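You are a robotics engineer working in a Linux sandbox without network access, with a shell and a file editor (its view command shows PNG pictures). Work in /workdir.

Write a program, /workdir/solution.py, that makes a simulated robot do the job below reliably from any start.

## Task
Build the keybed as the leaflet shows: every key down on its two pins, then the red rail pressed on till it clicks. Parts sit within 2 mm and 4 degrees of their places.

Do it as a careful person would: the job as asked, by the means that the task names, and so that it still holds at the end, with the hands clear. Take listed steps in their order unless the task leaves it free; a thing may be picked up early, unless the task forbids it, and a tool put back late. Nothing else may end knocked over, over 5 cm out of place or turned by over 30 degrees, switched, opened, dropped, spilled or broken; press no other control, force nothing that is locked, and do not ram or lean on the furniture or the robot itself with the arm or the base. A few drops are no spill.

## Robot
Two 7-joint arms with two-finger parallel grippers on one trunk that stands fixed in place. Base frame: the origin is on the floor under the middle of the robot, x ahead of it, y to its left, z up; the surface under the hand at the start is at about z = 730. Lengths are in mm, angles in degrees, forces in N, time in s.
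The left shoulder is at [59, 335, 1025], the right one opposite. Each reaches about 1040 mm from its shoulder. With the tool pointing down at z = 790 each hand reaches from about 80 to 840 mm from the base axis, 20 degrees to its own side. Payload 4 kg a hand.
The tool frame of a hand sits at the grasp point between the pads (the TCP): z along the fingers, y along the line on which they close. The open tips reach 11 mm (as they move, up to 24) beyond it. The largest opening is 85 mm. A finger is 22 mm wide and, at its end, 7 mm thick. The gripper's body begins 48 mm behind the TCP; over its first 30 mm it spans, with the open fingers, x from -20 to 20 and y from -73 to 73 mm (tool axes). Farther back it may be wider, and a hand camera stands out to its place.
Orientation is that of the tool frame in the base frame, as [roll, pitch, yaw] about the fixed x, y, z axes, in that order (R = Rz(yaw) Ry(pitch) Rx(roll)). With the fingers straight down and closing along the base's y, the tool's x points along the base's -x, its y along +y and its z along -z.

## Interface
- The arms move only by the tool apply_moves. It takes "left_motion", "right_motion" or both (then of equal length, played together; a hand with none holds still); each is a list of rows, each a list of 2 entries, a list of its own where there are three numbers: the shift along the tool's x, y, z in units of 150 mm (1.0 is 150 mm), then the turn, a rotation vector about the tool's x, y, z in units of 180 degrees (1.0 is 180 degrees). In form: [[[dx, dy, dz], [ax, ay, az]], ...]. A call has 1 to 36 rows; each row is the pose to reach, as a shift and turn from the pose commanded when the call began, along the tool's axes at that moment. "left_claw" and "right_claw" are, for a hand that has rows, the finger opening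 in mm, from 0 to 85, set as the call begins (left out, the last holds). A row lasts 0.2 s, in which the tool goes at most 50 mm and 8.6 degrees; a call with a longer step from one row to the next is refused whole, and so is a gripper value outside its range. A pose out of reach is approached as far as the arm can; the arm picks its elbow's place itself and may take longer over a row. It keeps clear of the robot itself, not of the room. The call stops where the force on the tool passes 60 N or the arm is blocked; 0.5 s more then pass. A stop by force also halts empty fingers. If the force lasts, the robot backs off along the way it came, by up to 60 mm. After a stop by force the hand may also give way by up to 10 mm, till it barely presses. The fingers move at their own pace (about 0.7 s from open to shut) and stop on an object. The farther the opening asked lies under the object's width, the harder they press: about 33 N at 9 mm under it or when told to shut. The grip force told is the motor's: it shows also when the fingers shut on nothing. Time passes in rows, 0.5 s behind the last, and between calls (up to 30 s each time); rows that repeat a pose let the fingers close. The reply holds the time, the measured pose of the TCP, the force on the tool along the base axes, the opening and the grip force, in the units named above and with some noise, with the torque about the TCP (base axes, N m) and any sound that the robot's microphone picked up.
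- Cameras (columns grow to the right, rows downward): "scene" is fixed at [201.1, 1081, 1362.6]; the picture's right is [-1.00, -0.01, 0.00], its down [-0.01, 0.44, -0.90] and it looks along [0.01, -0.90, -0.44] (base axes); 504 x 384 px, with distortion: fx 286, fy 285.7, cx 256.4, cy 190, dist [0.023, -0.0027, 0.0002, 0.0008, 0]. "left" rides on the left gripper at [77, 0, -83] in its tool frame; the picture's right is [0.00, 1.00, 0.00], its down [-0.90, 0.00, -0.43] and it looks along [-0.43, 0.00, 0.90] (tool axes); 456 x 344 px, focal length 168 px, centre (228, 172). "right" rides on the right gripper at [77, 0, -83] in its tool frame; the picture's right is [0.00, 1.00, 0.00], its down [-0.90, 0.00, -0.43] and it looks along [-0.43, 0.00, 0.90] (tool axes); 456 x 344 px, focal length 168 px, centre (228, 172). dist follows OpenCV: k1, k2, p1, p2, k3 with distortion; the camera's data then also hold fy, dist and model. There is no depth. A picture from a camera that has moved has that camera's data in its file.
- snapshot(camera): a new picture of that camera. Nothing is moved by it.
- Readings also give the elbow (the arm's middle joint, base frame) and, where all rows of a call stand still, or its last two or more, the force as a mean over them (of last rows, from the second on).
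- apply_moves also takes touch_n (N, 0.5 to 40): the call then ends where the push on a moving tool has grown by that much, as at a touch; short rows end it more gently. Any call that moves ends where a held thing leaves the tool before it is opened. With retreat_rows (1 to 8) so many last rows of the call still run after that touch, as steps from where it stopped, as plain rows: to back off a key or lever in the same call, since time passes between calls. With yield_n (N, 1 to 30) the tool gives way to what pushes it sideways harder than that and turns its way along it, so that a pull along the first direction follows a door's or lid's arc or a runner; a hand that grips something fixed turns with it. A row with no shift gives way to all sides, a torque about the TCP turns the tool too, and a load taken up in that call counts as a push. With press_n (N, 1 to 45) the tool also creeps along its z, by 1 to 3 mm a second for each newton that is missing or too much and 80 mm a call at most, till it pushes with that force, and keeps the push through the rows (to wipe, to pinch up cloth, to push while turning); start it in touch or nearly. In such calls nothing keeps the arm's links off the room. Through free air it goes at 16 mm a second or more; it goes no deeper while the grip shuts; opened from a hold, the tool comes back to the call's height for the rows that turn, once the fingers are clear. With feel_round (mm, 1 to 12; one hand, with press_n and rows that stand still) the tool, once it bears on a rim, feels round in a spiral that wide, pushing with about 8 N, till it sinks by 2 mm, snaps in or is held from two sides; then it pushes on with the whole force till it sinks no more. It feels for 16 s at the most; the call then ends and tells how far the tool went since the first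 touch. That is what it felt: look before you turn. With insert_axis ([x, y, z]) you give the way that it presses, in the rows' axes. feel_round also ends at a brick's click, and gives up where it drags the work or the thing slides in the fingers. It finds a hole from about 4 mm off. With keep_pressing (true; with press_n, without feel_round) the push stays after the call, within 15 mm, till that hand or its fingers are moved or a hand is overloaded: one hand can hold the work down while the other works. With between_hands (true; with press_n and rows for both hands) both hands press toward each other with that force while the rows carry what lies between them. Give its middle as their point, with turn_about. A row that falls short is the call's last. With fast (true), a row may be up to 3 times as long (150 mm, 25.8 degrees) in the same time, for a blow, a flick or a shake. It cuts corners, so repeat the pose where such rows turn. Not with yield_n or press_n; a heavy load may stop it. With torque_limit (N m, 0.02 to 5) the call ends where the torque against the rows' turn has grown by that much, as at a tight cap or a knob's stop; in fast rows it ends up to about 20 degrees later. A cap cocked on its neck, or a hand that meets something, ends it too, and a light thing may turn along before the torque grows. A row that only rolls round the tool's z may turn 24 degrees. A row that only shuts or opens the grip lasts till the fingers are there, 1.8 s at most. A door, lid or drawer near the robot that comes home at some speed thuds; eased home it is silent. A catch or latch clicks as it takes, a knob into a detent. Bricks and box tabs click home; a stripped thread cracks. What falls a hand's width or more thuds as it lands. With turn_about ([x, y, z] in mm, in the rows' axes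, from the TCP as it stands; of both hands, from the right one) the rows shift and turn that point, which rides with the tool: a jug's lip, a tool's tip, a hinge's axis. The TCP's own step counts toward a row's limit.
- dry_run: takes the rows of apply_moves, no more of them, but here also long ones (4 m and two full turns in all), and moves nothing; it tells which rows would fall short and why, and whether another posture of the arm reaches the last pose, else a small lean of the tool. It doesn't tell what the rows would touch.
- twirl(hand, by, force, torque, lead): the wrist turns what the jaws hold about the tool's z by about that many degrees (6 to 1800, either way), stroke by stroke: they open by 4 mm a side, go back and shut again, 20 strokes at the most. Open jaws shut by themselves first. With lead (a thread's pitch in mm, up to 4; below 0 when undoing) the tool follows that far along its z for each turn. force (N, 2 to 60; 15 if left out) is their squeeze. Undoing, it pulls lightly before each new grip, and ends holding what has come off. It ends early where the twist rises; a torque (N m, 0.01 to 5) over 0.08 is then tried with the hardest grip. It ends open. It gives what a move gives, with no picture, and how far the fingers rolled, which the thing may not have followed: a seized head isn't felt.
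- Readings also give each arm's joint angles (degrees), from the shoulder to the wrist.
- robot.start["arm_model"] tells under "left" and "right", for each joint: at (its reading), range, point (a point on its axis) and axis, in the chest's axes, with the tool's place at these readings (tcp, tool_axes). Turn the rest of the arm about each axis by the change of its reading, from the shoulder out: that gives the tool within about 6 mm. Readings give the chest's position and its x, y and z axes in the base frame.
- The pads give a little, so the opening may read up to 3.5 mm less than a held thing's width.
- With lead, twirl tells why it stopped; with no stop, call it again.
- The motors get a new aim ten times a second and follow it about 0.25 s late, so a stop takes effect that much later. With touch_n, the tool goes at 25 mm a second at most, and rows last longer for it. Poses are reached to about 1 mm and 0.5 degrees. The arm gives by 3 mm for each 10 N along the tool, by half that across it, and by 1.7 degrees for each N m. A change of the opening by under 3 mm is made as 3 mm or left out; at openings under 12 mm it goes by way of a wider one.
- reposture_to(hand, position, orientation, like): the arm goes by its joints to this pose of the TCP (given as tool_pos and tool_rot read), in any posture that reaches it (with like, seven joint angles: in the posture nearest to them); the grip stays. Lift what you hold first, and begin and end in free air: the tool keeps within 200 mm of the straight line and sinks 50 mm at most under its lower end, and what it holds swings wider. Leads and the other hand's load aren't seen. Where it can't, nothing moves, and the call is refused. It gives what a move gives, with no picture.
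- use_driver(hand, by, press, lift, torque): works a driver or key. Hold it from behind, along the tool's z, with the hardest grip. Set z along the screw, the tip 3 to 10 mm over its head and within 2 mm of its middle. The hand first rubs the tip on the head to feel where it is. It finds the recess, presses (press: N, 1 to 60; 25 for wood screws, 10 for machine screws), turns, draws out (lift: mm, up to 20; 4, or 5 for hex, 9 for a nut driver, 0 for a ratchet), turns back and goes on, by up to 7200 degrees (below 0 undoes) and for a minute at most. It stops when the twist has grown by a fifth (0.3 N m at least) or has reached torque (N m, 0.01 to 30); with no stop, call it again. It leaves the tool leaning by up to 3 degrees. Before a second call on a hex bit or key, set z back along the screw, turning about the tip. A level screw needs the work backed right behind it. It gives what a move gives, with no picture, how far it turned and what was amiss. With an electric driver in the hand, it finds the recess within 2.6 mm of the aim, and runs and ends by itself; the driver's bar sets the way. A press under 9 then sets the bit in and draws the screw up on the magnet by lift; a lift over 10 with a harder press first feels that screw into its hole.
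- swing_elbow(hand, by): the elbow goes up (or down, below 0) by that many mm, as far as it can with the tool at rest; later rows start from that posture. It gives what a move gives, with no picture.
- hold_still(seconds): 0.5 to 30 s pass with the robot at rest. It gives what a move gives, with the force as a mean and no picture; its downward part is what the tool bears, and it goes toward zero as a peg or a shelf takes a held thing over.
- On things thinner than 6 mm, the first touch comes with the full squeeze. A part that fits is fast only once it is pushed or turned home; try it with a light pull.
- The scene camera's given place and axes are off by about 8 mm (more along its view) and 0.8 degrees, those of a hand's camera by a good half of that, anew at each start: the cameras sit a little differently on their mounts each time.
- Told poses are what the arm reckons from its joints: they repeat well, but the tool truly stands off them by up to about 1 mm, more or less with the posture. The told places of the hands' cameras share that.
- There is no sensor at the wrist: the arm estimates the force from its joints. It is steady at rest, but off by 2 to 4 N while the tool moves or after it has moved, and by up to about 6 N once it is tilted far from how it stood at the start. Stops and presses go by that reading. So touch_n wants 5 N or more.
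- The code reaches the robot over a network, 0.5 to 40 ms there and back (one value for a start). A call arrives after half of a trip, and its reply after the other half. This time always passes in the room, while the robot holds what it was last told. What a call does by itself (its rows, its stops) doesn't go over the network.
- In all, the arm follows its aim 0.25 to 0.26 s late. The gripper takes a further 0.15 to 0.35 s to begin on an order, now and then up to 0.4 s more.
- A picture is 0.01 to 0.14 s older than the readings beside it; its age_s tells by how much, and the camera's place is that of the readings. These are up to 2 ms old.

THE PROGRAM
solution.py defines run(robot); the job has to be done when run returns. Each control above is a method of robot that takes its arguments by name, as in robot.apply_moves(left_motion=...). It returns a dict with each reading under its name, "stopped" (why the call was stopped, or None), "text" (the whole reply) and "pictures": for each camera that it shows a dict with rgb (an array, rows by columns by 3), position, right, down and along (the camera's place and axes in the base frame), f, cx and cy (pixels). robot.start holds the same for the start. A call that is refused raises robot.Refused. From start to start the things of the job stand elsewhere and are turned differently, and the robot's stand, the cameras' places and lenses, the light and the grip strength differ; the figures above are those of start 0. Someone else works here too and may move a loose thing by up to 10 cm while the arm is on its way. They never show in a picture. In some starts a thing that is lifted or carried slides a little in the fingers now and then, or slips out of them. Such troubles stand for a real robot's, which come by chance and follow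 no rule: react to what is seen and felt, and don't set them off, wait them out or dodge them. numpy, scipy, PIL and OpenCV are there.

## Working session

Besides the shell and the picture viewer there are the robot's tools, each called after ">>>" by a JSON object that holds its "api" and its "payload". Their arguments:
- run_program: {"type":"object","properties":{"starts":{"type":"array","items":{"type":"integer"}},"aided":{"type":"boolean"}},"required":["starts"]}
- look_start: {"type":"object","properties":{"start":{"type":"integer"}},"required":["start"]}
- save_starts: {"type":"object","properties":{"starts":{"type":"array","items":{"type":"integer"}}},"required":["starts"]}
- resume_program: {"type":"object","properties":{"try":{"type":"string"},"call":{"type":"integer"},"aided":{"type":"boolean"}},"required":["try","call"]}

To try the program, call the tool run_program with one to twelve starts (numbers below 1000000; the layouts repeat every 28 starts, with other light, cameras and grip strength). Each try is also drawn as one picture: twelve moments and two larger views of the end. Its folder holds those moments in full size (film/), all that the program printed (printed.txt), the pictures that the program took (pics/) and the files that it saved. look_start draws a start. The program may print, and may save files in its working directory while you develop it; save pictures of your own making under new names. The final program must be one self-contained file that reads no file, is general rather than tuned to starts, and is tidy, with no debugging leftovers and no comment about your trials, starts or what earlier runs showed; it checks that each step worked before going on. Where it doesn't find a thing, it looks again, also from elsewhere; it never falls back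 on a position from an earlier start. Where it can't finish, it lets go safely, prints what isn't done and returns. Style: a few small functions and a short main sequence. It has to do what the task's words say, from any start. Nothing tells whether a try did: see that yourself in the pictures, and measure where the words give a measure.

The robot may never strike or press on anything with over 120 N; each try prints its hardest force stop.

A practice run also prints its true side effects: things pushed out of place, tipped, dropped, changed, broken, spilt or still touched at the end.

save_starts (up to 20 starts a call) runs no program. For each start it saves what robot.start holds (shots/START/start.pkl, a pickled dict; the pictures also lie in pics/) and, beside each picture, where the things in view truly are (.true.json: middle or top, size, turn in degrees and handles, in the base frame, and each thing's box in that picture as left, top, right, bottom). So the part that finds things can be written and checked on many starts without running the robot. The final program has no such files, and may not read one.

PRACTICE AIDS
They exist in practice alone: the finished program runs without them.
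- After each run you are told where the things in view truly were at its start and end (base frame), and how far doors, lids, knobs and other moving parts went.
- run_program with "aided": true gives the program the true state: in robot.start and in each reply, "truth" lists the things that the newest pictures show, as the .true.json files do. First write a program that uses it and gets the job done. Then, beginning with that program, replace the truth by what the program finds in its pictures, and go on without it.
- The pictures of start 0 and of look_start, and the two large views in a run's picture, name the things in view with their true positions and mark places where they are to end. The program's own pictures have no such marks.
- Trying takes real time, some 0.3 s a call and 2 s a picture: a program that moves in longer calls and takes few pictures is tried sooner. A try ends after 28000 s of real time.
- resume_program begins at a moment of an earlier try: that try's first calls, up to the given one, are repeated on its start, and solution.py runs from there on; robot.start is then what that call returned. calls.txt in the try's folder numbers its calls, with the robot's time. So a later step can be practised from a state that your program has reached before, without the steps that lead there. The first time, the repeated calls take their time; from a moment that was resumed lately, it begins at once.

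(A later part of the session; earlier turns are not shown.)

```bash
cd /workdir; cat src/a_base.py src/b_shapes.py src/c_vision.py
```

```text
"""Builds the keybed: the white keys, then the black ones, each down on its pins, then the rail till it clicks.

The hands' cameras survey the mat, and box models of the parts are fitted to the edges in the pictures. Each part is
seen again before it is gripped, and the frame before a part is lowered onto it. After a mishap the mat is surveyed
anew. Lengths are in mm and angles in degrees; a pose is a 4 x 4 matrix, in the base frame unless said otherwise."""
import contextlib
import functools
import itertools
from collections import Counter

import cv2
import numpy as np
from numpy.linalg import inv, norm
from scipy.optimize import linear_sum_assignment
from scipy.spatial import cKDTree
from scipy.spatial.transform import Rotation

TABLE = 730.0                       # height of the work surface
FINGER = 24.1                       # how far the shut fingertips reach beyond the TCP
TOOL = np.diag([-1.0, 1, -1, 1])    # the tool frame in the hand's axes


def pose(x=0, y=0, z=0, yaw=0, lean=0, roll=0):
    T = np.eye(4)
    T[:3, :3] = Rotation.from_euler("ZYX", [yaw, -lean, roll], degrees=True).as_matrix()
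    T[:3, 3] = x, y, z
    return T


def coords(T):
    """The six arguments of pose() that give T."""
    return np.r_[T[:3, 3], Rotation.from_matrix(T[:3, :3]).as_euler("ZYX", degrees=True) * [1, -1, 1]]


def apply(T, points):
    return np.asarray(points, float) @ T[:3, :3].T + T[:3, 3]


def raised(T, by):
    return pose(z=by) @ T


def level(T):
    """The pose laid flat on the table."""
    return pose(*T[:2, 3], TABLE, coords(T)[3])


def wrap(angle):
    return (angle + 180) % 360 - 180


# ---------------------------------------------------------------- shapes
# A shape is a list of boxes (x0, x1, y0, y1, z0, z1) in mm: x from front to back, y to the left, z up.

def both_sides(*boxes):
    return [side for x0, x1, y0, y1, z0, z1 in boxes
            for side in ((x0, x1, y0, y1, z0, z1), (x0, x1, -y1, -y0, z0, z1))]


def white_key(offset, width):
    """The boxes of a white key whose tail is so wide and so far off its middle."""
    y0, y1 = offset - width / 2, offset + width / 2
    return [(-20, 47.5, y0, y1, 0, 17), (-67.5, -20, -11.15, 11.15, 0, 17), (47.5, 67.5, y0, y1, 0, 10)]


def gripper(opening):
    """The boxes of the fingers, their links and the palm, in the hand's axes."""
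    pad, tip = opening / 2, -24 + 13 * (opening / 85) ** 2.5
    return np.reshape(both_sides((-12, 12, pad - 0.5, pad + 9, tip - 1, tip + 42),
                                 (-10, 10, pad, pad + 16, tip + 10, 50),
                                 (-20, 20, pad + 1, pad + 36, tip + 34, 90), (-20, 20, 0, 80, 50, 100)), (-1, 3, 2))


def fingertips(hand):
    """The height of the nearly shut fingers' lowest corner."""
    return apply(hand, [(-11, 0, -FINGER), (11, 0, -FINGER)])[:, 2].min()


def grips(places, height):
    """Hand poses in a part's axes, with the fingertips at these places and down to this height."""
    return np.array([pose(x, y, height + 11 * np.sin(np.radians(abs(lean))), yaw, lean) @ pose(z=FINGER)
                     for x, y in places for yaw in (0, 180) for lean in range(-30, 31, 5)])


def outer_edges(boxes, spacing):
    """Points along a shape's outer edges: the point, the edge's direction and the way into the shape."""
    found = []
    for box, axis, inward in itertools.product(boxes, range(3), itertools.product((1, -1), repeat=2)):
        along, inward = np.eye(3)[axis], np.insert(inward, axis, 0)
        middle = box.mean(1) - inward * np.ptp(box, axis=1) / 2
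        count = int((np.ptp(box[axis]) - 2) / spacing)
        line = middle + np.outer(np.arange(count) - (count - 1) / 2, spacing * along)
        filled = sum(distance(boxes, line + np.insert(nudge, axis, 0)) < 0
                     for nudge in itertools.product((-0.05, 0.05), repeat=2))
        found += [(point, along, inward) for point in line[filled == 1]]
    return np.array(found)


def distance(boxes, points):
    """From each point to the nearest box; below zero inside one."""
    out = np.maximum(boxes[..., 0] - points[:, None], points[:, None] - boxes[..., 1])
    return (norm(np.maximum(out, 0), axis=2) + np.minimum(out.max(2), 0)).min(1)


def hidden(boxes, points, eye):
    """Which of the points have a box between them and the eye."""
    ray = eye - points + 1e-9
    t0, t1 = ((boxes[..., i] + inset - points[:, None]) / ray[:, None] for i, inset in enumerate((0.03, -0.03)))
    enter, leave = np.minimum(t0, t1).max(2), np.maximum(t0, t1).min(2)
    return ((leave > enter) & (leave > 0) & (enter < 1)).any(1)


class Shape:
    """The first box is the one that is gripped; the first `marks` boxes show the colour that is looked for.

    The part is let go at the height `release` over its seat, and pressed at the `spot`."""

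    def __init__(self, name, colour, boxes, grips, release=0.0, marks=3, spacing=2.0):
        self.name, self.colour, self.grips, self.release = name, colour, grips, release
        self.upright, self.turn = self, pose()
        self.boxes = np.reshape(boxes, (-1, 3, 2)).astype(float)
        self.marks = self.boxes[:marks]
        self.edges = outer_edges(self.boxes, spacing)
        self.edges = self.edges[self.edges[:, 0, 2] > {"white": 9, "tan": 9}.get(colour, 0)]
        if colour == "white":
            self.edges = self.edges[self.edges[:, 2, 2] < 0]
        grid = np.mgrid[-114:115:3, -114:115:3, 5:6].reshape(3, -1).T
        self.footprint = np.vstack([grid[distance(self.boxes, grid) < 0], self.edges[:, 0]])
        self.radius, self.top = norm(self.footprint[:, :2], axis=1).max(), self.boxes[0, 2, 1]
        self.waist = self.boxes[self.boxes[:, 0].prod(1) < 0]
        self.spot = pose(0, (self.waist[:, 1].min() + self.waist[:, 1].max()) / 2, self.waist[:, 2].max())
        self.width = np.ptp(self.boxes[0, 1])
        self.middle = pose(*(self.boxes[..., 0].min(0) + self.boxes[..., 1].max(0)) / 2)


TAILS = {"C3": (4.7, 12.9), "D": (0, 12.9), "E": (-4.7, 12.9), "F": (5.04, 12.23),
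         "G": (1.68, 12.23), "A": (-1.68, 12.23), "B": (-5.04, 12.23), "C4": (0, 22.3)}
WHITES = [Shape(name + " key", "white", white_key(*tail),
                grips([(x, tail[0]) for x in (0, 14, 28)], 11.2 if name in ("F", "C4") else 7), release=6.5)
          for name, tail in TAILS.items()]
BLACK = Shape("black key", "black",
              [(-37.4, 22, -4.75, 4.75, 17, 28), (-43, 23, -5.95, 5.95, 0.7, 17), (23, 43, -5.95, 5.95, 0.7, 10)],
              grips([(-5, 0), (-20, 0), (10, 0)], 18.2), release=2)
RAIL = Shape("rail", "red", [(-112, 112, -12, 12, 0.9, 18)], grips([(24, 0)], 8), release=2)
FRAME = Shape("frame", "tan", both_sides((-64.5, 77.1, 95.3, 112, 7.5, 23.5), (60.5, 67.5, 100.5, 107.5, 23.5, 31.5))
              + [(x, x + 20, -95.3, 95.3, 7.5, 13) for x in (-50.75, -8.7, 51.25)] + [(-79, 79, -112, 112, 0, 7.5)],
              grips(itertools.product((-22, 30), (-103.65, 103.65)), 14.5), marks=2, spacing=3)
PADS = Shape("open fingers", "grey", both_sides((-10, 10, 45, 48, -5, 25)), None)
PADS.edges = np.array([(point * [1, side, 1], np.sign(np.subtract(end, start)), (1, 1, 1)) for start, end in (
    ((-8, 42.5, -10.2), (8, 42.5, -10.2)), ((10.4, 42.5, -6), (10.4, 42.5, 22)), ((-11, 44.07, -6), (-11, 44.07, 22)),
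    ((-11, 49.36, 6), (-11, 49.36, 22)), ((-11, 45, 26.7), (-11, 48.5, 26.7)))
    for point in np.linspace(start, end, 12) for side in (1, -1)])
# The shapes in the order of assembly, each with its seat in the frame's axes.
LEAFLET = ([(key, pose(3.2, 23.5 * (3.5 - i), 13)) for i, key in enumerate(WHITES)]
           + [(BLACK, pose(27.7, y, 13)) for y in (72.85, 44.65, 3.36, -23.5, -50.36)]
           + [(RAIL, pose(64, 0, 23.5, 90))])


def moved_boxes(T, boxes):
    return np.sort(apply(T, boxes.transpose(0, 2, 1)), axis=1).transpose(0, 2, 1)


def carrying(frame, shape, seat):
    """The frame's shape with one more part on it."""
    return Shape(frame.name, frame.colour, np.vstack([frame.boxes, moved_boxes(seat, shape.boxes)]), frame.grips,
                 marks=2, spacing=3)


@functools.cache
def toppled(shape, roll):
    """A shape as it lies when it has rolled over by this angle."""
    if roll == 0:
        return shape
    turn = pose(roll=roll)
    turn[2, 3] = -moved_boxes(turn, shape.boxes)[:, 2].min()
    rolled = Shape(shape.name, shape.colour, moved_boxes(turn, shape.boxes), None)
    rolled.grips = grips([(x, rolled.spot[1, 3]) for x in (shape.boxes[0, 0] + [11, -11]).clip(-30, 30)], 3)
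    rolled.upright, rolled.turn, rolled.width = shape, turn, np.ptp(rolled.waist[:, 1])
    return rolled


def ways_up(shape):
    return [toppled(shape.upright, roll) for roll in (0, 90, 180, 270)]


class Part:
    """A shape in a pose; `support` tells how well the last pictures bore that out, and is 0 after a move.

    `likeness` is the support of each shape that it might have, `gauge` its width as the fingers measured it."""

    def __init__(self, shape, place):
        self.shape, self.pose, self.support, self.likeness, self.gauge = shape, place, 0, {}, None

    @property
    def on_table(self):
        return abs(self.pose[2, 3] - TABLE) < 2 and self.pose[2, 2] > 0.999

    @property
    def ready(self):
        return self.on_table and self.shape is self.shape.upright


# ---------------------------------------------------------------- seeing

def twist(x):
    """Poses from shifts and rotation vectors."""
    T = np.tile(np.eye(4), x.shape[:-1] + (1, 1))
    T[..., :3, :3], T[..., :3, 3] = Rotation.from_rotvec(x[..., 3:], degrees=True).as_matrix(), x[..., :3]
    return T


class View:
    """A picture from a hand's camera. The mount's pose is that of the hand in the camera's axes."""

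    def __init__(self, picture, mount, hand, opening):
        self.picture, self.mount, self.hand, self.opening = picture, mount, hand, opening
        self.image = cv2.GaussianBlur(picture["rgb"].astype("f4"), (0, 0), 0.5)
        soft = cv2.GaussianBlur(self.image, (0, 0), 0.8)
        self.slope = np.stack(np.gradient(soft, axis=(1, 0)), axis=3) / (2 + 0.06 * soft.mean(2))[..., None, None]
        self.f, self.centre = picture["f"], np.array([picture["cx"], picture["cy"]]) - 0.5

    @property
    def camera(self):
        return self.hand @ inv(self.mount.pose)

    def free(self):
        """1 in the pixels that the gripper does not cover."""
        (height, width), eye = self.image.shape[:2], inv(self.mount.pose)
        pixels = np.dstack(np.meshgrid(np.arange(0.5, width, 2), np.arange(0.5, height, 2))).reshape(-1, 2)
        rays = apply(eye, 300 * np.c_[(pixels - self.centre) / self.f, np.ones(len(pixels))])
        covered = hidden(gripper(self.opening), rays, eye[:3, 3]).reshape(height // 2, -1)
        return np.pad(cv2.resize(1 - covered.astype("f4"), (width, height))[3:-3, 3:-3], 3)

    def project(self, points):
        """Pixels of points in the camera's axes, and which of them show."""
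        uv = points[..., :2] / np.maximum(points[..., 2:], 1) * self.f + self.centre
        return uv, (self.at(self.free, uv) > 0.9) & (points[..., 2] > 15)

    @staticmethod
    def at(image, uv):
        return image[(uv[..., 1] + 0.5).astype(int).clip(0, image.shape[0] - 1),
                     (uv[..., 0] + 0.5).astype(int).clip(0, image.shape[1] - 1)]

    def edges(self, uv, normal, reach, rise):
        """For each pixel, the offset along its normal to the likeliest edge, and a weight for that edge.

        With rise, only edges count where it gets brighter that way."""
        steps = np.arange(-reach - 1.5, reach + 1.51, 0.5)
        beside = (normal[:, ::-1] * [1, -1])[:, None] * np.array([[-1], [0], [1]])
        grid = (uv[:, None] + normal[:, None] * steps[:, None])[:, :, None] + beside[:, None]
        profile = cv2.remap(self.image, grid.reshape(len(uv), -1, 2).astype("f4"), None, cv2.INTER_CUBIC,
                            borderMode=cv2.BORDER_REPLICATE).reshape(len(uv), -1, 3, 3).mean(2)
        change, steps = profile[:, 2:] - profile[:, :-2], steps[2:-2]
        slope = norm(change, axis=2) * (rise * change.sum(2) >= 0)
        before, at, after = slope[:, :-2], slope[:, 1:-1], slope[:, 2:]
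        peak = at * (at >= before) * (at >= after)
        best = np.arange(len(uv)), (peak * np.exp(-0.85 * (steps / reach) ** 2)).argmax(1)
        finer = 0.25 * (before - after) / np.minimum(before - 2 * at + after, -1e-6)
        grain = 2 + 0.06 * profile.mean((1, 2))
        return steps[best[1]] + finer[best].clip(-0.25, 0.25), peak[best] / (peak[best] + grain)


def outline(view, part, others):
    """The part's edge points that should stand out in a view: in its own axes, their directions, pixels and normals."""
    shape, to_camera = part.shape, inv(view.camera) @ part.pose
    eye = inv(to_camera)[:3, 3]
    uv, shown = view.project(apply(to_camera, shape.edges[:, 0]))
    for other in [part] + [p for p in others if p is not part and norm((p.pose - part.pose)[:3, 3]) < 150]:
        there = inv(other.pose) @ part.pose
        shown[shown] = ~hidden(other.shape.boxes, apply(there, shape.edges[shown, 0]), apply(there, eye))
    uv, (points, along, inward) = uv[shown], shape.edges[shown].transpose(1, 0, 2)
    tangent, inside = (view.project(apply(to_camera, points + 0.1 * d))[0] - uv for d in (along, inward * [1, 1, 0]))
    tangent /= norm(tangent, axis=1, keepdims=True) + 1e-12
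    normal = tangent[:, ::-1] * [-1, 1]
    normal[np.sum(normal * inside, axis=1) < 0] *= -1
    clear = slice(None)
    if shape.colour == "black":
        aside = np.cross(along, points - eye)
        aside *= 0.3 / (norm(aside, axis=1, keepdims=True) + 1e-9)
        clear = ~np.all([hidden(shape.boxes, 2 * (points + s * aside) - eye, eye) for s in (-1, 1)], axis=0)
    elif shape.colour != "white":
        across, lengthwise = (abs(d @ uv.T - np.sum(d * uv, axis=1, keepdims=True)) for d in (normal, tangent))
        clear = ~((across > 0.4) & (across < 2.5) & (lengthwise < 2)).any(1)
    return points[clear], along[clear], uv[clear], normal[clear]


def sightings(part, views, others):
    """The views that show the part well, each with the part's outline in it."""
    for view in views:
        if norm((view.camera - part.pose)[:3, 3]) < 450:
            seen = outline(view, part, others)
            if len(seen[0]) > 15:
                yield view, *seen


def scan(part, views, others, moves):
    """Moves the part by that one of the moves which lays most of its outline on edges."""
    score = np.zeros(len(moves))
    for view, points, along, _, normal in sightings(part, views, others):
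        use = (along[:, 0] == 0) | (np.arange(len(points)) % 2 == 0)
        to_camera = inv(view.camera) @ part.pose @ moves
        uv, shown = view.project(points[use] @ to_camera[:, :3, :3].transpose(0, 2, 1) + to_camera[:, None, :3, 3])
        change = np.einsum("mncd,nd->mnc", view.at(view.slope, uv), normal[use].astype("f4"))
        strength = norm(change, axis=2) * ((change.sum(2) > 0) | (part.shape.colour != "white"))
        score += np.where(shown, strength / (strength + 1.5), 0.2).sum(1)
    part.pose = part.pose @ moves[np.argmax((score + 1) * (1 - 0.002 * norm(moves[:, :3, 3], axis=1)))]


def support(part, views, others=()):
    """The share of the part's outline on which the pictures do show an edge; ends count as much as sides."""
    hits, counts = np.zeros(2), np.array([6.0, 1.5]) * len(views)
    for view, _, along, uv, normal in sightings(part, views, others):
        offset, weight = view.edges(uv, normal, 2, part.shape.colour == "white")
        hits += np.bincount(along[:, 0] == 0, weight * np.exp(-(offset / 0.7) ** 2), 2)
        counts += np.bincount(along[:, 0] == 0, minlength=2)
    return np.mean(hits / counts)


LYING, UNMOVED = (30, 30, 0.05, 0.02, 0.02, 20), (0.7, 0.7, 0.05, 0.02, 0.02, 20)
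MOUNTED = (0.01, 0.01, 0.01, 0.6, 0.6, 0.6)
STENCILS = [WHITES[i] for i in (0, 1, 2, 7)]
NEARBY = np.array([pose(x, y, 0, yaw)
                   for x in np.arange(-20, 21, 2.5) for y in range(-8, 9, 2) for yaw in range(-12, 13, 3)])
SWEEPS = np.array([[pose(*way * length, 0, yaw) for length in np.arange(-100, 101, 1.5) for yaw in range(-9, 10, 3)]
                   for way in np.eye(2)])
IN_PLACE = pose()[None]


def fit(play, views, others, reaches=(2.5, 2, 1.5)):
    """Moves parts (and the cameras' mounts) till the outlines lie on the pictures' edges.

    play tells for each of them how far it may be off: mm along, then degrees about its x, y and z."""
    start = {part: part.pose for part in play}
    slot = {part: slice(6 * i, 6 * i + 6) for i, part in enumerate(play)}
    prior = np.concatenate(list(play.values())) ** -2.0
    x = np.zeros(len(prior))
    for reach in reaches:
        rows = [np.zeros((0, len(x) + 2))]
        for part in (part for part in play if part.shape):
            for view, points, _, uv, normal in sightings(part, views, others):
                offset, weight = view.edges(uv, normal, reach, part.shape.colour == "white")
                to_camera = inv(view.camera) @ part.pose
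                seen = apply(to_camera, points)
                pull = view.f / seen[:, 2:] * np.c_[normal, -np.sum(normal * seen[:, :2], axis=1) / seen[:, 2]]
                rows.append(np.c_[np.zeros((len(points), len(x))), offset, weight])
                for moved, axes in ((part, to_camera), (view.mount, view.mount.pose)):
                    if moved in play:
                        own = pull @ axes[:3, :3]
                        rows[-1][:, slot[moved]] = np.c_[own, np.radians(np.cross(apply(inv(axes), seen), own))]
        rows = np.vstack(rows)
        J, offset, weight, step = rows[:, :-2], rows[:, -2], rows[:, -1], np.zeros(len(x))
        for scale in np.linspace(reach / 2, reach / 5, 6):
            w = (weight / 0.5) ** 2 / (1 + ((offset - J @ step) / scale) ** 2) ** 1.5
            step = np.linalg.solve(J.T @ (J * w[:, None]) + np.diag(prior), J.T @ (w * offset) - prior * x)
        x += step
        for part in play:
            part.pose = start[part] @ twist(x[slot[part]])


def find_pads(views):
    """Corrects the place of a hand's camera by where the open fingers show in its pictures."""
    mount, pads = views[0].mount, Part(PADS, pose())
    steady = np.median([view.picture["rgb"] for view in views], axis=0)
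    view = View({**views[0].picture, "rgb": steady}, mount, pose(), 85)
    view.free = np.ones(view.image.shape[:2])
    shifts = np.array([pose(*shift) for shift in itertools.product(np.arange(-18, 19, 1.5), repeat=3)])
    mount.pose = mount.pose @ refine(pads, [view], [], shifts, (9, 9, 9, 0.01, 0.01, 0.01)).pose


GRID = 2.0
MAP_X, MAP_Y = np.arange(260, 960, GRID), np.arange(-640, 640, GRID)
COLOURS = {"white": lambda r, g, b: np.minimum(np.minimum(r, g), b),
           "black": lambda r, g, b: 1.5 * np.minimum(np.minimum(r, g), b) - 2.5 * np.maximum(np.maximum(r, g), b),
           "red": lambda r, g, b: r - np.maximum(g, b),
           "green": lambda r, g, b: g - np.maximum(r, b),
           "tan": lambda r, g, b: np.minimum(r, g) - b}


def colour_map(views, colour, height):
    """From above, how much more than elsewhere most views show a colour at a height over the table."""
    points = np.dstack(np.meshgrid(MAP_X, MAP_Y, TABLE + height, indexing="ij"))
    layers = []
    for view in views:
        seen = apply(inv(view.camera), points)
        uv, shown = view.project(seen)
        rgb = cv2.remap(view.image, uv.astype("f4"), None, cv2.INTER_LINEAR)
        shown &= norm(seen, axis=2) < 1.8 * (view.camera[2, 3] - TABLE)
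        layers.append(np.where(shown, COLOURS[colour](*cv2.split(np.log(rgb + 12))), np.nan))
    count = np.isfinite(layers).sum(0)
    middle = np.take_along_axis(np.sort(layers, axis=0), (count[None] - (colour != "black")) // 2, 0)[0]
    return np.where(count > 1, middle - np.nanmedian(middle), np.nan)


def slopes(image):
    return np.dstack(np.gradient(cv2.GaussianBlur(image.astype("f4"), (0, 0), 0.8)))


def guesses(shapes, views, rest=0, around=(610, 0), within=640):
    """Parts of these shapes wherever their outline from above matches the colour map, the best first.

    rest is the height over the table at which they lie."""
    colour, rows, columns = shapes[0].colour, abs(MAP_X - around[0]) <= within, abs(MAP_Y - around[1]) <= within
    shown = colour_map(views, colour, rest + (8 if colour == "black" else shapes[0].top))[rows][:, columns].clip(-0.2)
    field = slopes(shown)
    field = np.nan_to_num(np.dstack([field / (norm(field, axis=2, keepdims=True) + 0.03), (2 * shown).clip(0, 1)]))
    span = int(abs(shapes[0].marks[:, :2]).max() * 1.25 / GRID) + 3
    grid = np.mgrid[-span:span + 1, -span:span + 1].transpose(1, 2, 0) * GRID
    best, which = np.zeros(shown.shape, "f4"), np.zeros(shown.shape, int)
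    tries = list(itertools.product(shapes, range(0, 360, 4)))
    for i, (shape, yaw) in enumerate(tries):
        points = grid.reshape(-1, 2) @ pose(yaw=yaw)[:2, :2]
        shadow = 2.3 * (colour == "black" and shape is not BLACK)
        inside = np.clip(0.5 - (distance(shape.marks[:, :2], points) - shadow) / GRID, 0, 1).reshape(grid.shape[:2])
        rim = slopes(inside)
        stencil = np.dstack([rim / norm(rim, axis=2).sum(), inside / inside.sum()])
        dx, dy, filled = (cv2.filter2D(field[..., k], -1, stencil[..., k]) for k in range(3))
        match = (dx + dy) * filled
        which[match > best] = i
        best = np.maximum(best, match)
    peaks = np.argwhere((best == cv2.dilate(best, np.ones((7, 7)))) & (best > 0.05))
    for i, j in sorted(peaks, key=lambda peak: -best[tuple(peak)]):
        shape, yaw = tries[which[i, j]]
        yield Part(shape, pose(MAP_X[rows][i], MAP_Y[columns][j], TABLE + rest, yaw))


def gap(part, other):
    """The room between two parts, seen from above."""
    if norm((part.pose - other.pose)[:2, 3]) > part.shape.radius + other.shape.radius + 30:
        return 30
    points = apply(inv(other.pose) @ part.pose, part.shape.footprint)
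    return distance(other.shape.boxes[:, :2], points[:, :2]).min()


def apart(parts, count, taken=()):
    """The first parts that overlap neither each other nor the taken ones."""
    kept = []
    for part in parts:
        if len(kept) == count:
            break
        if all(gap(part, other) > -1 for other in [*taken, *kept]):
            kept.append(part)
    return kept


def refine(part, views, others, moves=NEARBY, play=LYING):
    """Fits a part to the pictures, first coarsely and then finely."""
    scan(part, views, others, moves)
    fit({part: play}, views, others)
    part.support = support(part, views, others)
    return part


def has_rival(part, views, others):
    """Whether the part fits better a long slide away; the frame also matches one strip or one cheek off its place."""
    rival = Part(part.shape, part.pose)
    for moves in [*SWEEPS] * 2:
        scan(rival, views, others, moves)
    return refine(rival, views, others, IN_PLACE).support > part.support + 0.04


def identify(places, wanted, views, others):
    """Tells which of the wanted shapes lies at which of the places."""
    table = [{kind: refine(Part(kind, place.pose), views, others, IN_PLACE) for kind in set(wanted)}
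             for place in places]
    for row in table:
        for part in row.values():
            part.likeness = {kind: row[kind].support for kind in row}
    scores = np.reshape([row[shape].support for row in table for shape in wanted], (len(places), len(wanted)))
    return [table[i][wanted[j]] for i, j in zip(*linear_sum_assignment(scores, maximize=True))]


def search(wanted, views, others, least=0.2):
    """Finds parts of the wanted shapes, which are all of one colour and lie upright on the table."""
    stencils = STENCILS if wanted[0] in WHITES else wanted[:1]
    clear = (guess for guess in guesses(stencils, views) if all(gap(guess, other) > -1 for other in others))
    clear = list(itertools.islice(clear, 3 if wanted[0].colour in ("tan", "red") else 25))
    fitted = [refine(Part(guess.shape, guess.pose @ pose(yaw=yaw)), views, others) for yaw in (0, 180)
              for guess in clear]
    places = apart(sorted(fitted, key=lambda part: -part.support), len(wanted) + 1, others)
    return [part for part in identify(places, wanted, views, others) if part.support > least]


TUMBLED = (8, 8, 8, 15, 8, 8)
JOLTS = np.random.default_rng(0).normal(size=(700, 6)) * [5, 2.5, 6, 16, 8, 2.5]
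# Where a fallen part may lie: its height over the table, from and to how far inside the mat, and the guesses to try.
HAUNTS = [(0, 8, 999, 5), (12, 8, 999, 3), (25, 8, 999, 3), (0, -80, 8, 2)]


def overlap(part, others):
    """The share of a part that is sunk in the table or in other parts."""
    points = apply(part.pose, [(x, *box[1:].mean(1)) for box in part.shape.boxes for x in np.linspace(*box[0], 9)])
    return np.mean(np.any([points[:, 2] < TABLE] + [distance(other.shape.boxes, apply(inv(other.pose), points)) < 1
                                                    for other in others], axis=0))


def jolt(part, views, others, shares):
    """Fits a part that may lie tilted and at any height."""
    pivot = pose(0, 0, 0.7 * part.shape.top)
    for share in shares:
        scan(part, views, others, pivot @ twist(share * JOLTS) @ inv(pivot))
    fit({part: TUMBLED}, views, others)
    part.support = support(part, views, others) * (1 - overlap(part, others)) ** 2
    return part


def settle(part, views, others):
    """The part on whichever side is lowest, and flat on the table if the pictures bear that out."""
    upright = part.pose @ part.shape.turn
    part.shape = max(ways_up(part.shape), key=lambda shape: (upright @ inv(shape.turn))[2, 2])
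    part.pose = upright @ inv(part.shape.turn)
    flat = refine(Part(part.shape, level(part.pose)), views, others)
    return flat if flat.support * (1 - overlap(flat, others)) ** 2 > 0.9 * part.support else part


def hollowness(rail, views):
    """How much darker than their rims the places of the rail's holes are; middling if its underside does not show."""
    darkness = []
    for view, x in itertools.product(views, (-104, 104)):
        to_camera = inv(view.camera) @ rail.pose @ rail.shape.turn @ pose(x, 0, 0.9)
        uv, shown = view.project(apply(to_camera, [(0, 0, 0), (0, -8.5, 0), (0, 8.5, 0)]))
        eye, red = inv(to_camera)[:3, 3], view.at(view.image, uv)[:, 0] + 5
        if shown.all() and norm(eye) < min(400, -3.3 * eye[2]):
            darkness.append(1 - red[0] / red[1:].min())
    return np.median(darkness or [0.15])


def by_holes(rail, views):
    """The rail's outline is the same after half a roll; its holes tell which way up it lies."""
    shapes = ways_up(rail.shape)
    other = shapes[shapes.index(rail.shape) - 2]
    rolled = Part(other, rail.pose @ rail.shape.middle @ inv(other.middle))
    rolled.pose, rolled.support = level(rolled.pose) if rail.on_table else rolled.pose, rail.support
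    return max(rail, rolled, key=lambda part: hollowness(part, views))


def hunt(lost, within, mat, views, others):
    """Looks for a part round where it last was, whichever way up it lies and whatever it lies on."""
    def doubt(part):
        return part.support * (norm((part.pose - lost.pose)[:2, 3]) / 4000 - 1 - 0.08 * part.on_table)

    tries = [Part(lost.shape, place) for place in (lost.pose, level(lost.pose), raised(level(lost.pose), 13))]
    for shape, (rest, least, most, count) in itertools.product(ways_up(lost.shape), HAUNTS):
        clear = (guess for guess in guesses([shape], views, rest, lost.pose[:2, 3], within + shape.radius)
                 if least < cv2.pointPolygonTest(mat, tuple(guess.pose[:2, 3]), True) <= most
                 and overlap(guess, others) < 0.5)
        tries += itertools.islice(clear, count)
    found = [jolt(part, views, others, (1, 0.4)) for part in tries] + search([lost.shape.upright], views, others)
    for part, shape, yaw in itertools.product(sorted(found, key=doubt)[:2], ways_up(lost.shape), (0, 180)):
        turned = Part(shape, part.pose @ part.shape.middle @ pose(yaw=yaw) @ inv(shape.middle))
        found.append(jolt(turned, views, others, (1, 0.4, 0.2)))
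    best = min((settle(part, views, others) for part in sorted(found, key=doubt)[:4]), key=doubt)
    return by_holes(best, views) if lost.shape.upright is RAIL else best


def calibrate(views):
    """Finds how the cameras sit on the hands: by the open fingers, then by the empty frame and the bright parts."""
    mounts, found = dict.fromkeys((view.mount for view in views), MOUNTED), []
    for mount in mounts:
        find_pads([view for view in views if view.mount is mount])
    for wanted in ([FRAME], [RAIL], WHITES):
        found += search(wanted, views, found)
        fit({**dict.fromkeys(found, LYING), **mounts}, views, found, (4, 3, 2, 2))
    fit({**dict.fromkeys(found, LYING), **mounts}, views, found)
```

```bash
cd /workdir; cat src/d_arm.py src/e_plan.py
```

```text
# ---------------------------------------------------------------- moving

UPPER_ARM, FOREARM, WRIST = 421, 314, 310


class Mishap(Exception):
    """A step did not go as it should."""


class Arm:
    """Poses are the hand's: z up along the fingers, y the way they close, the camera on the side of -x.

    `hand` is the measured pose, `aim` the coordinates last commanded, `load` the held part and the grip on it."""

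    def __init__(self, robot, side):
        self.robot, self.side, self.sign = robot, side, 1 if side == "left" else -1
        self.shoulder = np.array([59, 335 * self.sign, 1025])
        self.rest = pose(330, 480 * self.sign, 980, 90 * self.sign)
        self.load, self.parked, self.clicked = None, False, False
        self.read(robot.start)
        picture, camera = robot.start["pictures"][side], pose()
        axes = np.transpose([picture["right"], picture["down"], picture["along"]])
        camera[:3, :3], camera[:3, 3] = Rotation.from_matrix(axes).as_matrix(), picture["position"]
        self.mount, self.aim = Part(None, inv(camera) @ self.hand), coords(self.hand)

    def read(self, reply):
        roll, pitch, yaw = reply[self.side + "_tool_rot"]
        self.hand = pose(*reply[self.side + "_tool_pos"], yaw, -pitch, roll) @ TOOL
        self.opening, self.stopped = reply[self.side + "_opening"], reply.get("stopped")
        self.clicked |= any(sound in str(reply.get("heard")) for sound in ("snap", "click"))

    def look(self):
        return View(self.robot.snapshot(camera=self.side)["pictures"][self.side], self.mount, self.hand, self.opening)

    def wrist(self, hand):
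        """The wrist as seen from the shoulder, and how far its last joint is wound (0 to 360)."""
        wrist = hand[..., :3, 3] + WRIST * hand[..., :3, 2] - self.shoulder
        turn = np.arctan2(hand[..., 1, 0], hand[..., 0, 0]) - np.arctan2(wrist[..., 1], wrist[..., 0])
        return wrist, (self.sign * np.degrees(turn) + 15) % 360

    def strain(self, hand):
        """0 where a pose is easy for the arm, 1 or more where it is out of reach."""
        wrist, wound = self.wrist(hand)
        span, out = norm(wrist, axis=-1), norm(wrist[..., :2], axis=-1)
        inner = np.arccos(np.clip((span ** 2 + FOREARM ** 2 - UPPER_ARM ** 2) / (2 * FOREARM * span), -1, 1))
        dip = inner - np.arcsin(wrist[..., 2] / span)
        outward = np.sum(wrist[..., :2] * hand[..., :2, 2], axis=-1) / out
        bend = np.degrees(np.arccos(np.sin(dip) * hand[..., 2, 2] - np.cos(dip) * outward))
        return np.max([(span - 660) / 60, (370 - out) / 70, (bend - 85) / 20, (30 - bend) / 15,
                       (abs(wound - 180) - 150) / 20], axis=0).clip(0)

    def follow(self, path, **options):
        """Goes through these coordinates; tells whether something stopped it."""
        self.parked = False
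        path = [aim for leg in zip([self.aim, *path], path) for aim in self.line(*leg, 45)]
        for first in range(0, len(path), 22):
            aims = path[first:first + 22]
            steps = [inv(pose(*self.aim) @ TOOL) @ pose(*aim) @ TOOL for aim in aims]
            rows = [[(step[:3, 3] / 150).tolist(), (Rotation.from_matrix(step[:3, :3]).as_rotvec() / np.pi).tolist()]
                    for step in steps]
            self.read(self.robot.apply_moves(**{self.side + "_motion": rows}, **options))
            if self.stopped:
                way = np.linspace([self.aim, *aims[:-1]], aims, 30).reshape(-1, 6)
                self.aim = way[norm(way - self.nearest(self.hand, way[len(way) // 2]), axis=1).argmin()]
                return True
            self.aim = aims[-1]
        return False

    @staticmethod
    def nearest(hand, near):
        """The coordinates of a pose, with the yaw within half a turn of the given ones."""
        goal = coords(hand)
        goal[3] = near[3] + wrap(goal[3] - near[3])
        return goal

    @staticmethod
    def line(start, end, step):
        rows = int(max(norm((end - start)[:3]) / step, norm((end - start)[3:]) / 7)) + 1
        return list(np.linspace(start, end, rows + 1)[1:])

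    def move(self, hand, step=20, **options):
        """Goes straight to a pose; tells whether something stopped it."""
        path = self.line(self.aim, self.nearest(hand, self.aim), step)
        return self.follow(path + path[-1:], **options)

    def trim(self, share):
        """In free air: lets the next move make up for this share of what the last one missed."""
        error = self.nearest(self.hand, self.aim) - self.aim
        self.aim = self.aim + share * error
        return abs(error).max()

    def push(self, force, rows, **options):
        """Pushes straight down (with a force below 0, pulls straight up), however the hand leans."""
        way = -np.sign(force) * (pose(*self.aim) @ TOOL)[2, :3]
        return self.follow([self.aim] * rows, press_n=abs(force), insert_axis=way.tolist(), **options)

    def rise(self, by):
        """Goes straight up into free air."""
        self.move(raised(pose(*self.aim), by), step=8)
        self.trim(1)

    def set_fingers(self, opening):
        self.follow([self.aim] * 2, **{self.side + "_claw": float(opening)})

    def in_reach(self, aim):
        """These coordinates, drawn toward the shoulder or away from it as far as the arm needs."""
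        wrist = self.wrist(pose(*aim))[0]
        out = norm(wrist[:2])
        return aim + np.r_[wrist[:2] * (np.clip(out, 300, np.sqrt(718 ** 2 - wrist[2] ** 2)) / out - 1), 0, 0, 0, 0]

    def travel(self, hand, height=130, step=35, fence=np.asarray):
        """Goes to a pose by way of the air over the table, turning the way that the wrist can."""
        goal, (wrist, wound) = coords(hand), self.wrist(hand)
        goal[3] = np.degrees(np.arctan2(wrist[1], wrist[0])) + self.sign * (wound - 15)
        up, over = self.aim.copy(), goal.copy()
        up[2], over[2] = max(up[2], TABLE + height), max(over[2], TABLE + height)
        across = [fence(aim) for aim in self.line(up, over, step)]
        path = (self.line(self.aim, up, 0.8 * step) + self.line(up, across[0], step) + across[1:]
                + self.line(across[-1], goal, 0.7 * step))
        if self.follow([self.in_reach(aim) for aim in path] + [goal]) or self.trim(0.5) > 6:
            raise Mishap(f"the {self.side} arm did not arrive: {self.stopped or 'it fell short'}")

    def unwind(self):
        """Goes by the joints to the resting place, with the elbow up and the wrist in the middle of its turn."""
        yaw, pitch, roll = coords(self.rest @ TOOL)[3:] * [1, -1, 1]
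        try:
            self.read(self.robot.reposture_to(hand=self.side, position=self.rest[:3, 3].tolist(),
                                              orientation=[roll, pitch, yaw], like=[-36, 35, -15, 85, 10, 60, 118]))
            self.aim = coords(self.hand)
        except self.robot.Refused:
            self.trim(1)

    def park(self):
        """Goes out of the other arm's way."""
        if not self.parked:
            try:
                self.travel(self.rest)
            except Mishap:
                self.rise(60)
            self.unwind()
        self.parked = True


# ---------------------------------------------------------------- planning

# Where the left hand takes its pictures of the table (x, y, yaw, lean); the right one mirrors it.
SURVEY = [(560, 400, 15, -10), (560, 130, 15, -10), (700, 130, 15, 5), (690, 90, 90, 0), (700, 350, 90, 0),
          (750, 400, 180, -25), (740, 130, 180, -25), (480, 260, 180, 0), (420, 400, 90, 0), (420, 110, 90, 0)]
CAMERA = np.reshape([-100, 0, -25, 25, 60, 110], (1, 3, 2))
CORNERS = np.array([corner for box in [*gripper(25), *CAMERA] for corner in itertools.product(*box)])
HOVER = 45


class Bench:
    """The arms, and what is known of the table: the frame with what sits on it, the loose parts and the mat.

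    Phantoms are fallen parts that seemed to be seen, but that the fingers did not find."""

    def __init__(self, robot):
        self.robot, self.arms = robot, [Arm(robot, "left"), Arm(robot, "right")]
        self.frame, self.loose, self.phantoms, self.missing = None, [], [], [shape for shape, _ in LEAFLET]
        self.mat, self.wall, self.luck, self.mishaps = None, None, np.random.default_rng(0), 0

    @property
    def parts(self):
        return [self.frame] + self.loose

    @property
    def unseen(self):
        return list((Counter(self.missing) - Counter(part.shape.upright for part in self.loose)).elements())

    def seat(self, shape):
        """Where the next part of this shape is to sit."""
        return self.frame.pose @ next(seat for kind, seat in LEAFLET[-len(self.missing):] if kind is shape)

    def in_seat(self, part):
        """Whether the part whose turn it is has dropped onto its pins, and may yet be pressed home from there."""
        off = inv(self.seat(self.missing[0])) @ part.pose
        return (part.shape is self.missing[0] and self.mishaps < 6
                and norm(off[:3, 3] * [1, 1, 0.6]) < 4 and abs(off[0, 0]) > 0.998)

    def use(self, arm):
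        """Gives this arm the table to itself."""
        for other in self.arms:
            if other is not arm:
                other.park()
        return arm


def tour(bench):
    """Pictures of the whole table, from somewhat other places each time."""
    views = []
    for arm in bench.arms:
        arm.set_fingers(85)
        for x, y, yaw, lean in SURVEY + bench.luck.uniform(-1, 1, (len(SURVEY), 4)) * [15, 30, 5, 2]:
            bench.use(arm).travel(pose(x, y * arm.sign, 900, yaw * arm.sign, lean))
            views.append(arm.look())
    return views


def find_frame(bench, views):
    known = [refine(bench.frame, views, [])] if bench.frame else []
    frames = [frame for frame in known + search([known[0].shape if known else FRAME], views, []) if frame.support > 0.2]
    if not frames:
        raise Mishap("the frame is not to be seen")
    bench.frame = max(frames, key=lambda frame: frame.support)


def find_mat(views):
    """The outline of the green mat."""
    green = colour_map(views, "green", 0)
    green = cv2.morphologyEx((green > 0.7 * np.nanpercentile(green, 95)).astype("u1"), cv2.MORPH_OPEN, np.ones((3, 3)))
    _, labels, sizes, _ = cv2.connectedComponentsWithStats(green)
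    cells = np.argwhere(labels == 1 + sizes[1:, cv2.CC_STAT_AREA].argmax())
    return cv2.convexHull(np.c_[MAP_X[cells[:, 0]], MAP_Y[cells[:, 1]]].astype("f4"))


def find_strays(bench, views):
    """Looks for the loose parts that have moved, and for those that were not seen so far."""
    strays = [(part, 110 * max(bench.mishaps, 1)) for part in bench.loose
              if not (part.support and part.ready and refine(part, views, [bench.frame]).support > 0.35)]
    strays += [(Part(shape, bench.seat(shape)), 999) for shape in bench.unseen]
    bench.loose = [part for part in bench.loose if part not in dict(strays)]
    for stray, within in strays:
        part = hunt(stray, within, bench.mat, views, bench.parts + bench.phantoms * (bench.mishaps % 3 > 0))
        bench.loose += [part] * bool(part.support > 0.3)
    whites = [part for part in bench.loose if part.ready and part.shape in WHITES]
    bench.loose = [part for part in bench.loose if part not in whites]
    bench.loose += identify(whites, [part.shape for part in whites], views, bench.parts)


def survey(bench):
    """Finds the mat, the frame, the loose parts, and how far out the hands may go: behind the mat stand leaflets."""
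    views = tour(bench)
    if bench.frame:
        find_frame(bench, views)
        find_strays(bench, views)
    else:
        calibrate(views)
        find_frame(bench, views)
        bench.mat = find_mat(views)
        bench.wall = bench.mat[:, 0, 0].max() - 10
        for wanted in ([RAIL], WHITES, [BLACK] * 5):
            bench.loose += search(wanted, views, bench.parts, 0.3)
    bench.wall = max(bench.wall, *(apply(part.pose, part.shape.footprint)[:, 0].max() for part in bench.parts))


def effort(bench, arm, places, grips):
    """For each place of a part and each grip on it, how hard it is to get the hand there; 1 is too hard."""
    hands = places[:, None] @ grips
    ahead = (hands[..., 0, :3] - hands[..., 2, :3] / 2) @ CORNERS.T
    beyond = ahead.max(-1) + hands[..., 0, 3] - (hands[..., 2, 3] - TABLE) / 2 - bench.wall
    return np.max([arm.strain(hands), arm.strain(raised(hands, HOVER)), (beyond + 5) / 25], axis=0)


def fenced(bench, points, aim):
    """The coordinates of a hand, drawn in till these points of it are clear of what stands round the mat."""
    x, y, z = apply(pose(*aim), points).T
    low, sides = y[z < z.min() + 35], bench.mat[:, 0, 1]
    back = max((x - (z - TABLE) / 2).max() - bench.wall, 0)
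    return aim - [back, max(low.max() - sides.max() - 45, 0) + min(low.min() - sides.min() + 45, 0), 0, 0, 0, 0]


def crowding(bench, part, hands):
    """For each pose of the hand on a part, how near it comes to the other parts; 1 is touching."""
    boxes = np.vstack([gripper(part.shape.width + 5), CAMERA])
    points = np.vstack([apply(other.pose, other.shape.edges[::2, 0]) for other in bench.parts if other is not part]
                       + [[0, 0, 0]])
    near = cKDTree(points).query_ball_point(hands[:, :3, 3], 150)
    return np.array([1 - distance(boxes, apply(inv(hand), points[some + [-1]])).min() / 7
                     for hand, some in zip(hands, near)]).clip(0)


def price(effort):
    return effort ** 2 + 10 * (effort > 1)


def awkwardness(grips):
    """The price of leaning the hand."""
    return 2 * (1 - grips[:, 2, 2]) + 4 * abs(grips[:, 2, 1])


def best_carry(bench, part, goals, grips, extra=0):
    """The cheapest way to bring a part to one of the goals: its price, the arm and the grip."""
    hands = part.pose @ grips
    each = price(crowding(bench, part, hands)) + awkwardness(hands) + bench.luck.random(len(grips)) * bench.mishaps / 10
    table = np.array([price(effort(bench, arm, part.pose[None], grips)) + price(effort(bench, arm, goals, grips))
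                      for arm in bench.arms]) + each + extra
    arm, _, grip = np.unravel_index(table.argmin(), table.shape)
    return table.min(), bench.arms[arm], grips[grip]


def free_places(bench, part, ghosts):
    """Poses on the mat in which a part lies clear, and the price of going by way of each to its seat.

    The ghosts are places through which the frame is still to slide."""
    others, shape = [other for other in bench.parts + ghosts if other is not part], part.shape.upright
    taken = cKDTree(np.vstack([apply(other.pose, other.shape.footprint)[:, :2] for other in others]))
    spots = [(x, y) for x in range(340, 800, 25) for y in range(-500, 501, 25)
             if cv2.pointPolygonTest(bench.mat, (x, y), True) > 40]
    places = np.array([pose(x, y, TABLE, yaw) for x, y in spots for yaw in range(0, 360, 20)])
    points = part.shape.footprint[::9, :2] @ places[:, :2, :2].transpose(0, 2, 1) + places[:, None, :2, 3]
    places = places[taken.query(points, distance_upper_bound=20)[0].min(1) > 16]
    places = bench.luck.permutation(places)[:600]
    if not len(places):
        raise Mishap("the mat has no free place")
    goal = ([bench.frame] + ghosts)[-1].pose @ next(seat for kind, seat in LEAFLET if kind is shape)
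    onward = np.min([price(effort(bench, arm, places, shape.grips)) + price(effort(bench, arm, goal[None], shape.grips))
                     + awkwardness(shape.grips) for arm in bench.arms], axis=(0, 2))
    return places, onward + norm((places - part.pose)[:, :2, 3], axis=1) / 1000


def way_out(bench, part):
    """The short slide after which a crowded part is best to grip."""
    others, plans = [other for other in bench.parts if other is not part], []
    for angle in np.radians(range(0, 360, 20)):
        way = [pose(length * np.cos(angle), length * np.sin(angle)) for length in (10, 20, 32)]
        end = way[-1] @ part.pose
        plans.append((crowding(bench, part, end @ part.shape.grips[::3]).mean()
                      + 5 * sum(overlap(Part(part.shape, shift @ part.pose), others) for shift in way)
                      + max(40 - cv2.pointPolygonTest(bench.mat, tuple(end[:2, 3]), True), 0) / 20, way[-1]))
    return min(plans, key=lambda plan: plan[0])[1]


def frame_shift(bench):
    """The least slide of the frame that brings every seat within reach, and the parts that lie in its way."""
    frame = bench.frame
    shifts = np.array([pose(-x, y) for x in range(0, 201, 10) for y in range(-100, 101, 20)])
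    hardest = np.max([np.min([effort(bench, arm, shifts @ frame.pose @ seat, shape.grips) for arm in bench.arms],
                             axis=(0, 2)) for shape, seat in LEAFLET], axis=0)
    lengths = norm(shifts[:, :2, 3], axis=1)
    if hardest[lengths.argmin()] < 0.93:
        return [], []
    plans, prices = [], lengths + 1000 * (hardest - 0.7).clip(0)
    for i in prices.argsort()[:12]:
        swept = [Part(FRAME, pose(*shifts[i, :2, 3] * share) @ frame.pose) for share in (0.3, 0.65, 1)]
        blocking = [part for part in bench.loose if any(gap(part, ghost) < 5 for ghost in swept)]
        plans.append((prices[i] + 20 * len(blocking), swept, blocking))
    return min(plans, key=lambda plan: plan[0])[1:]
```

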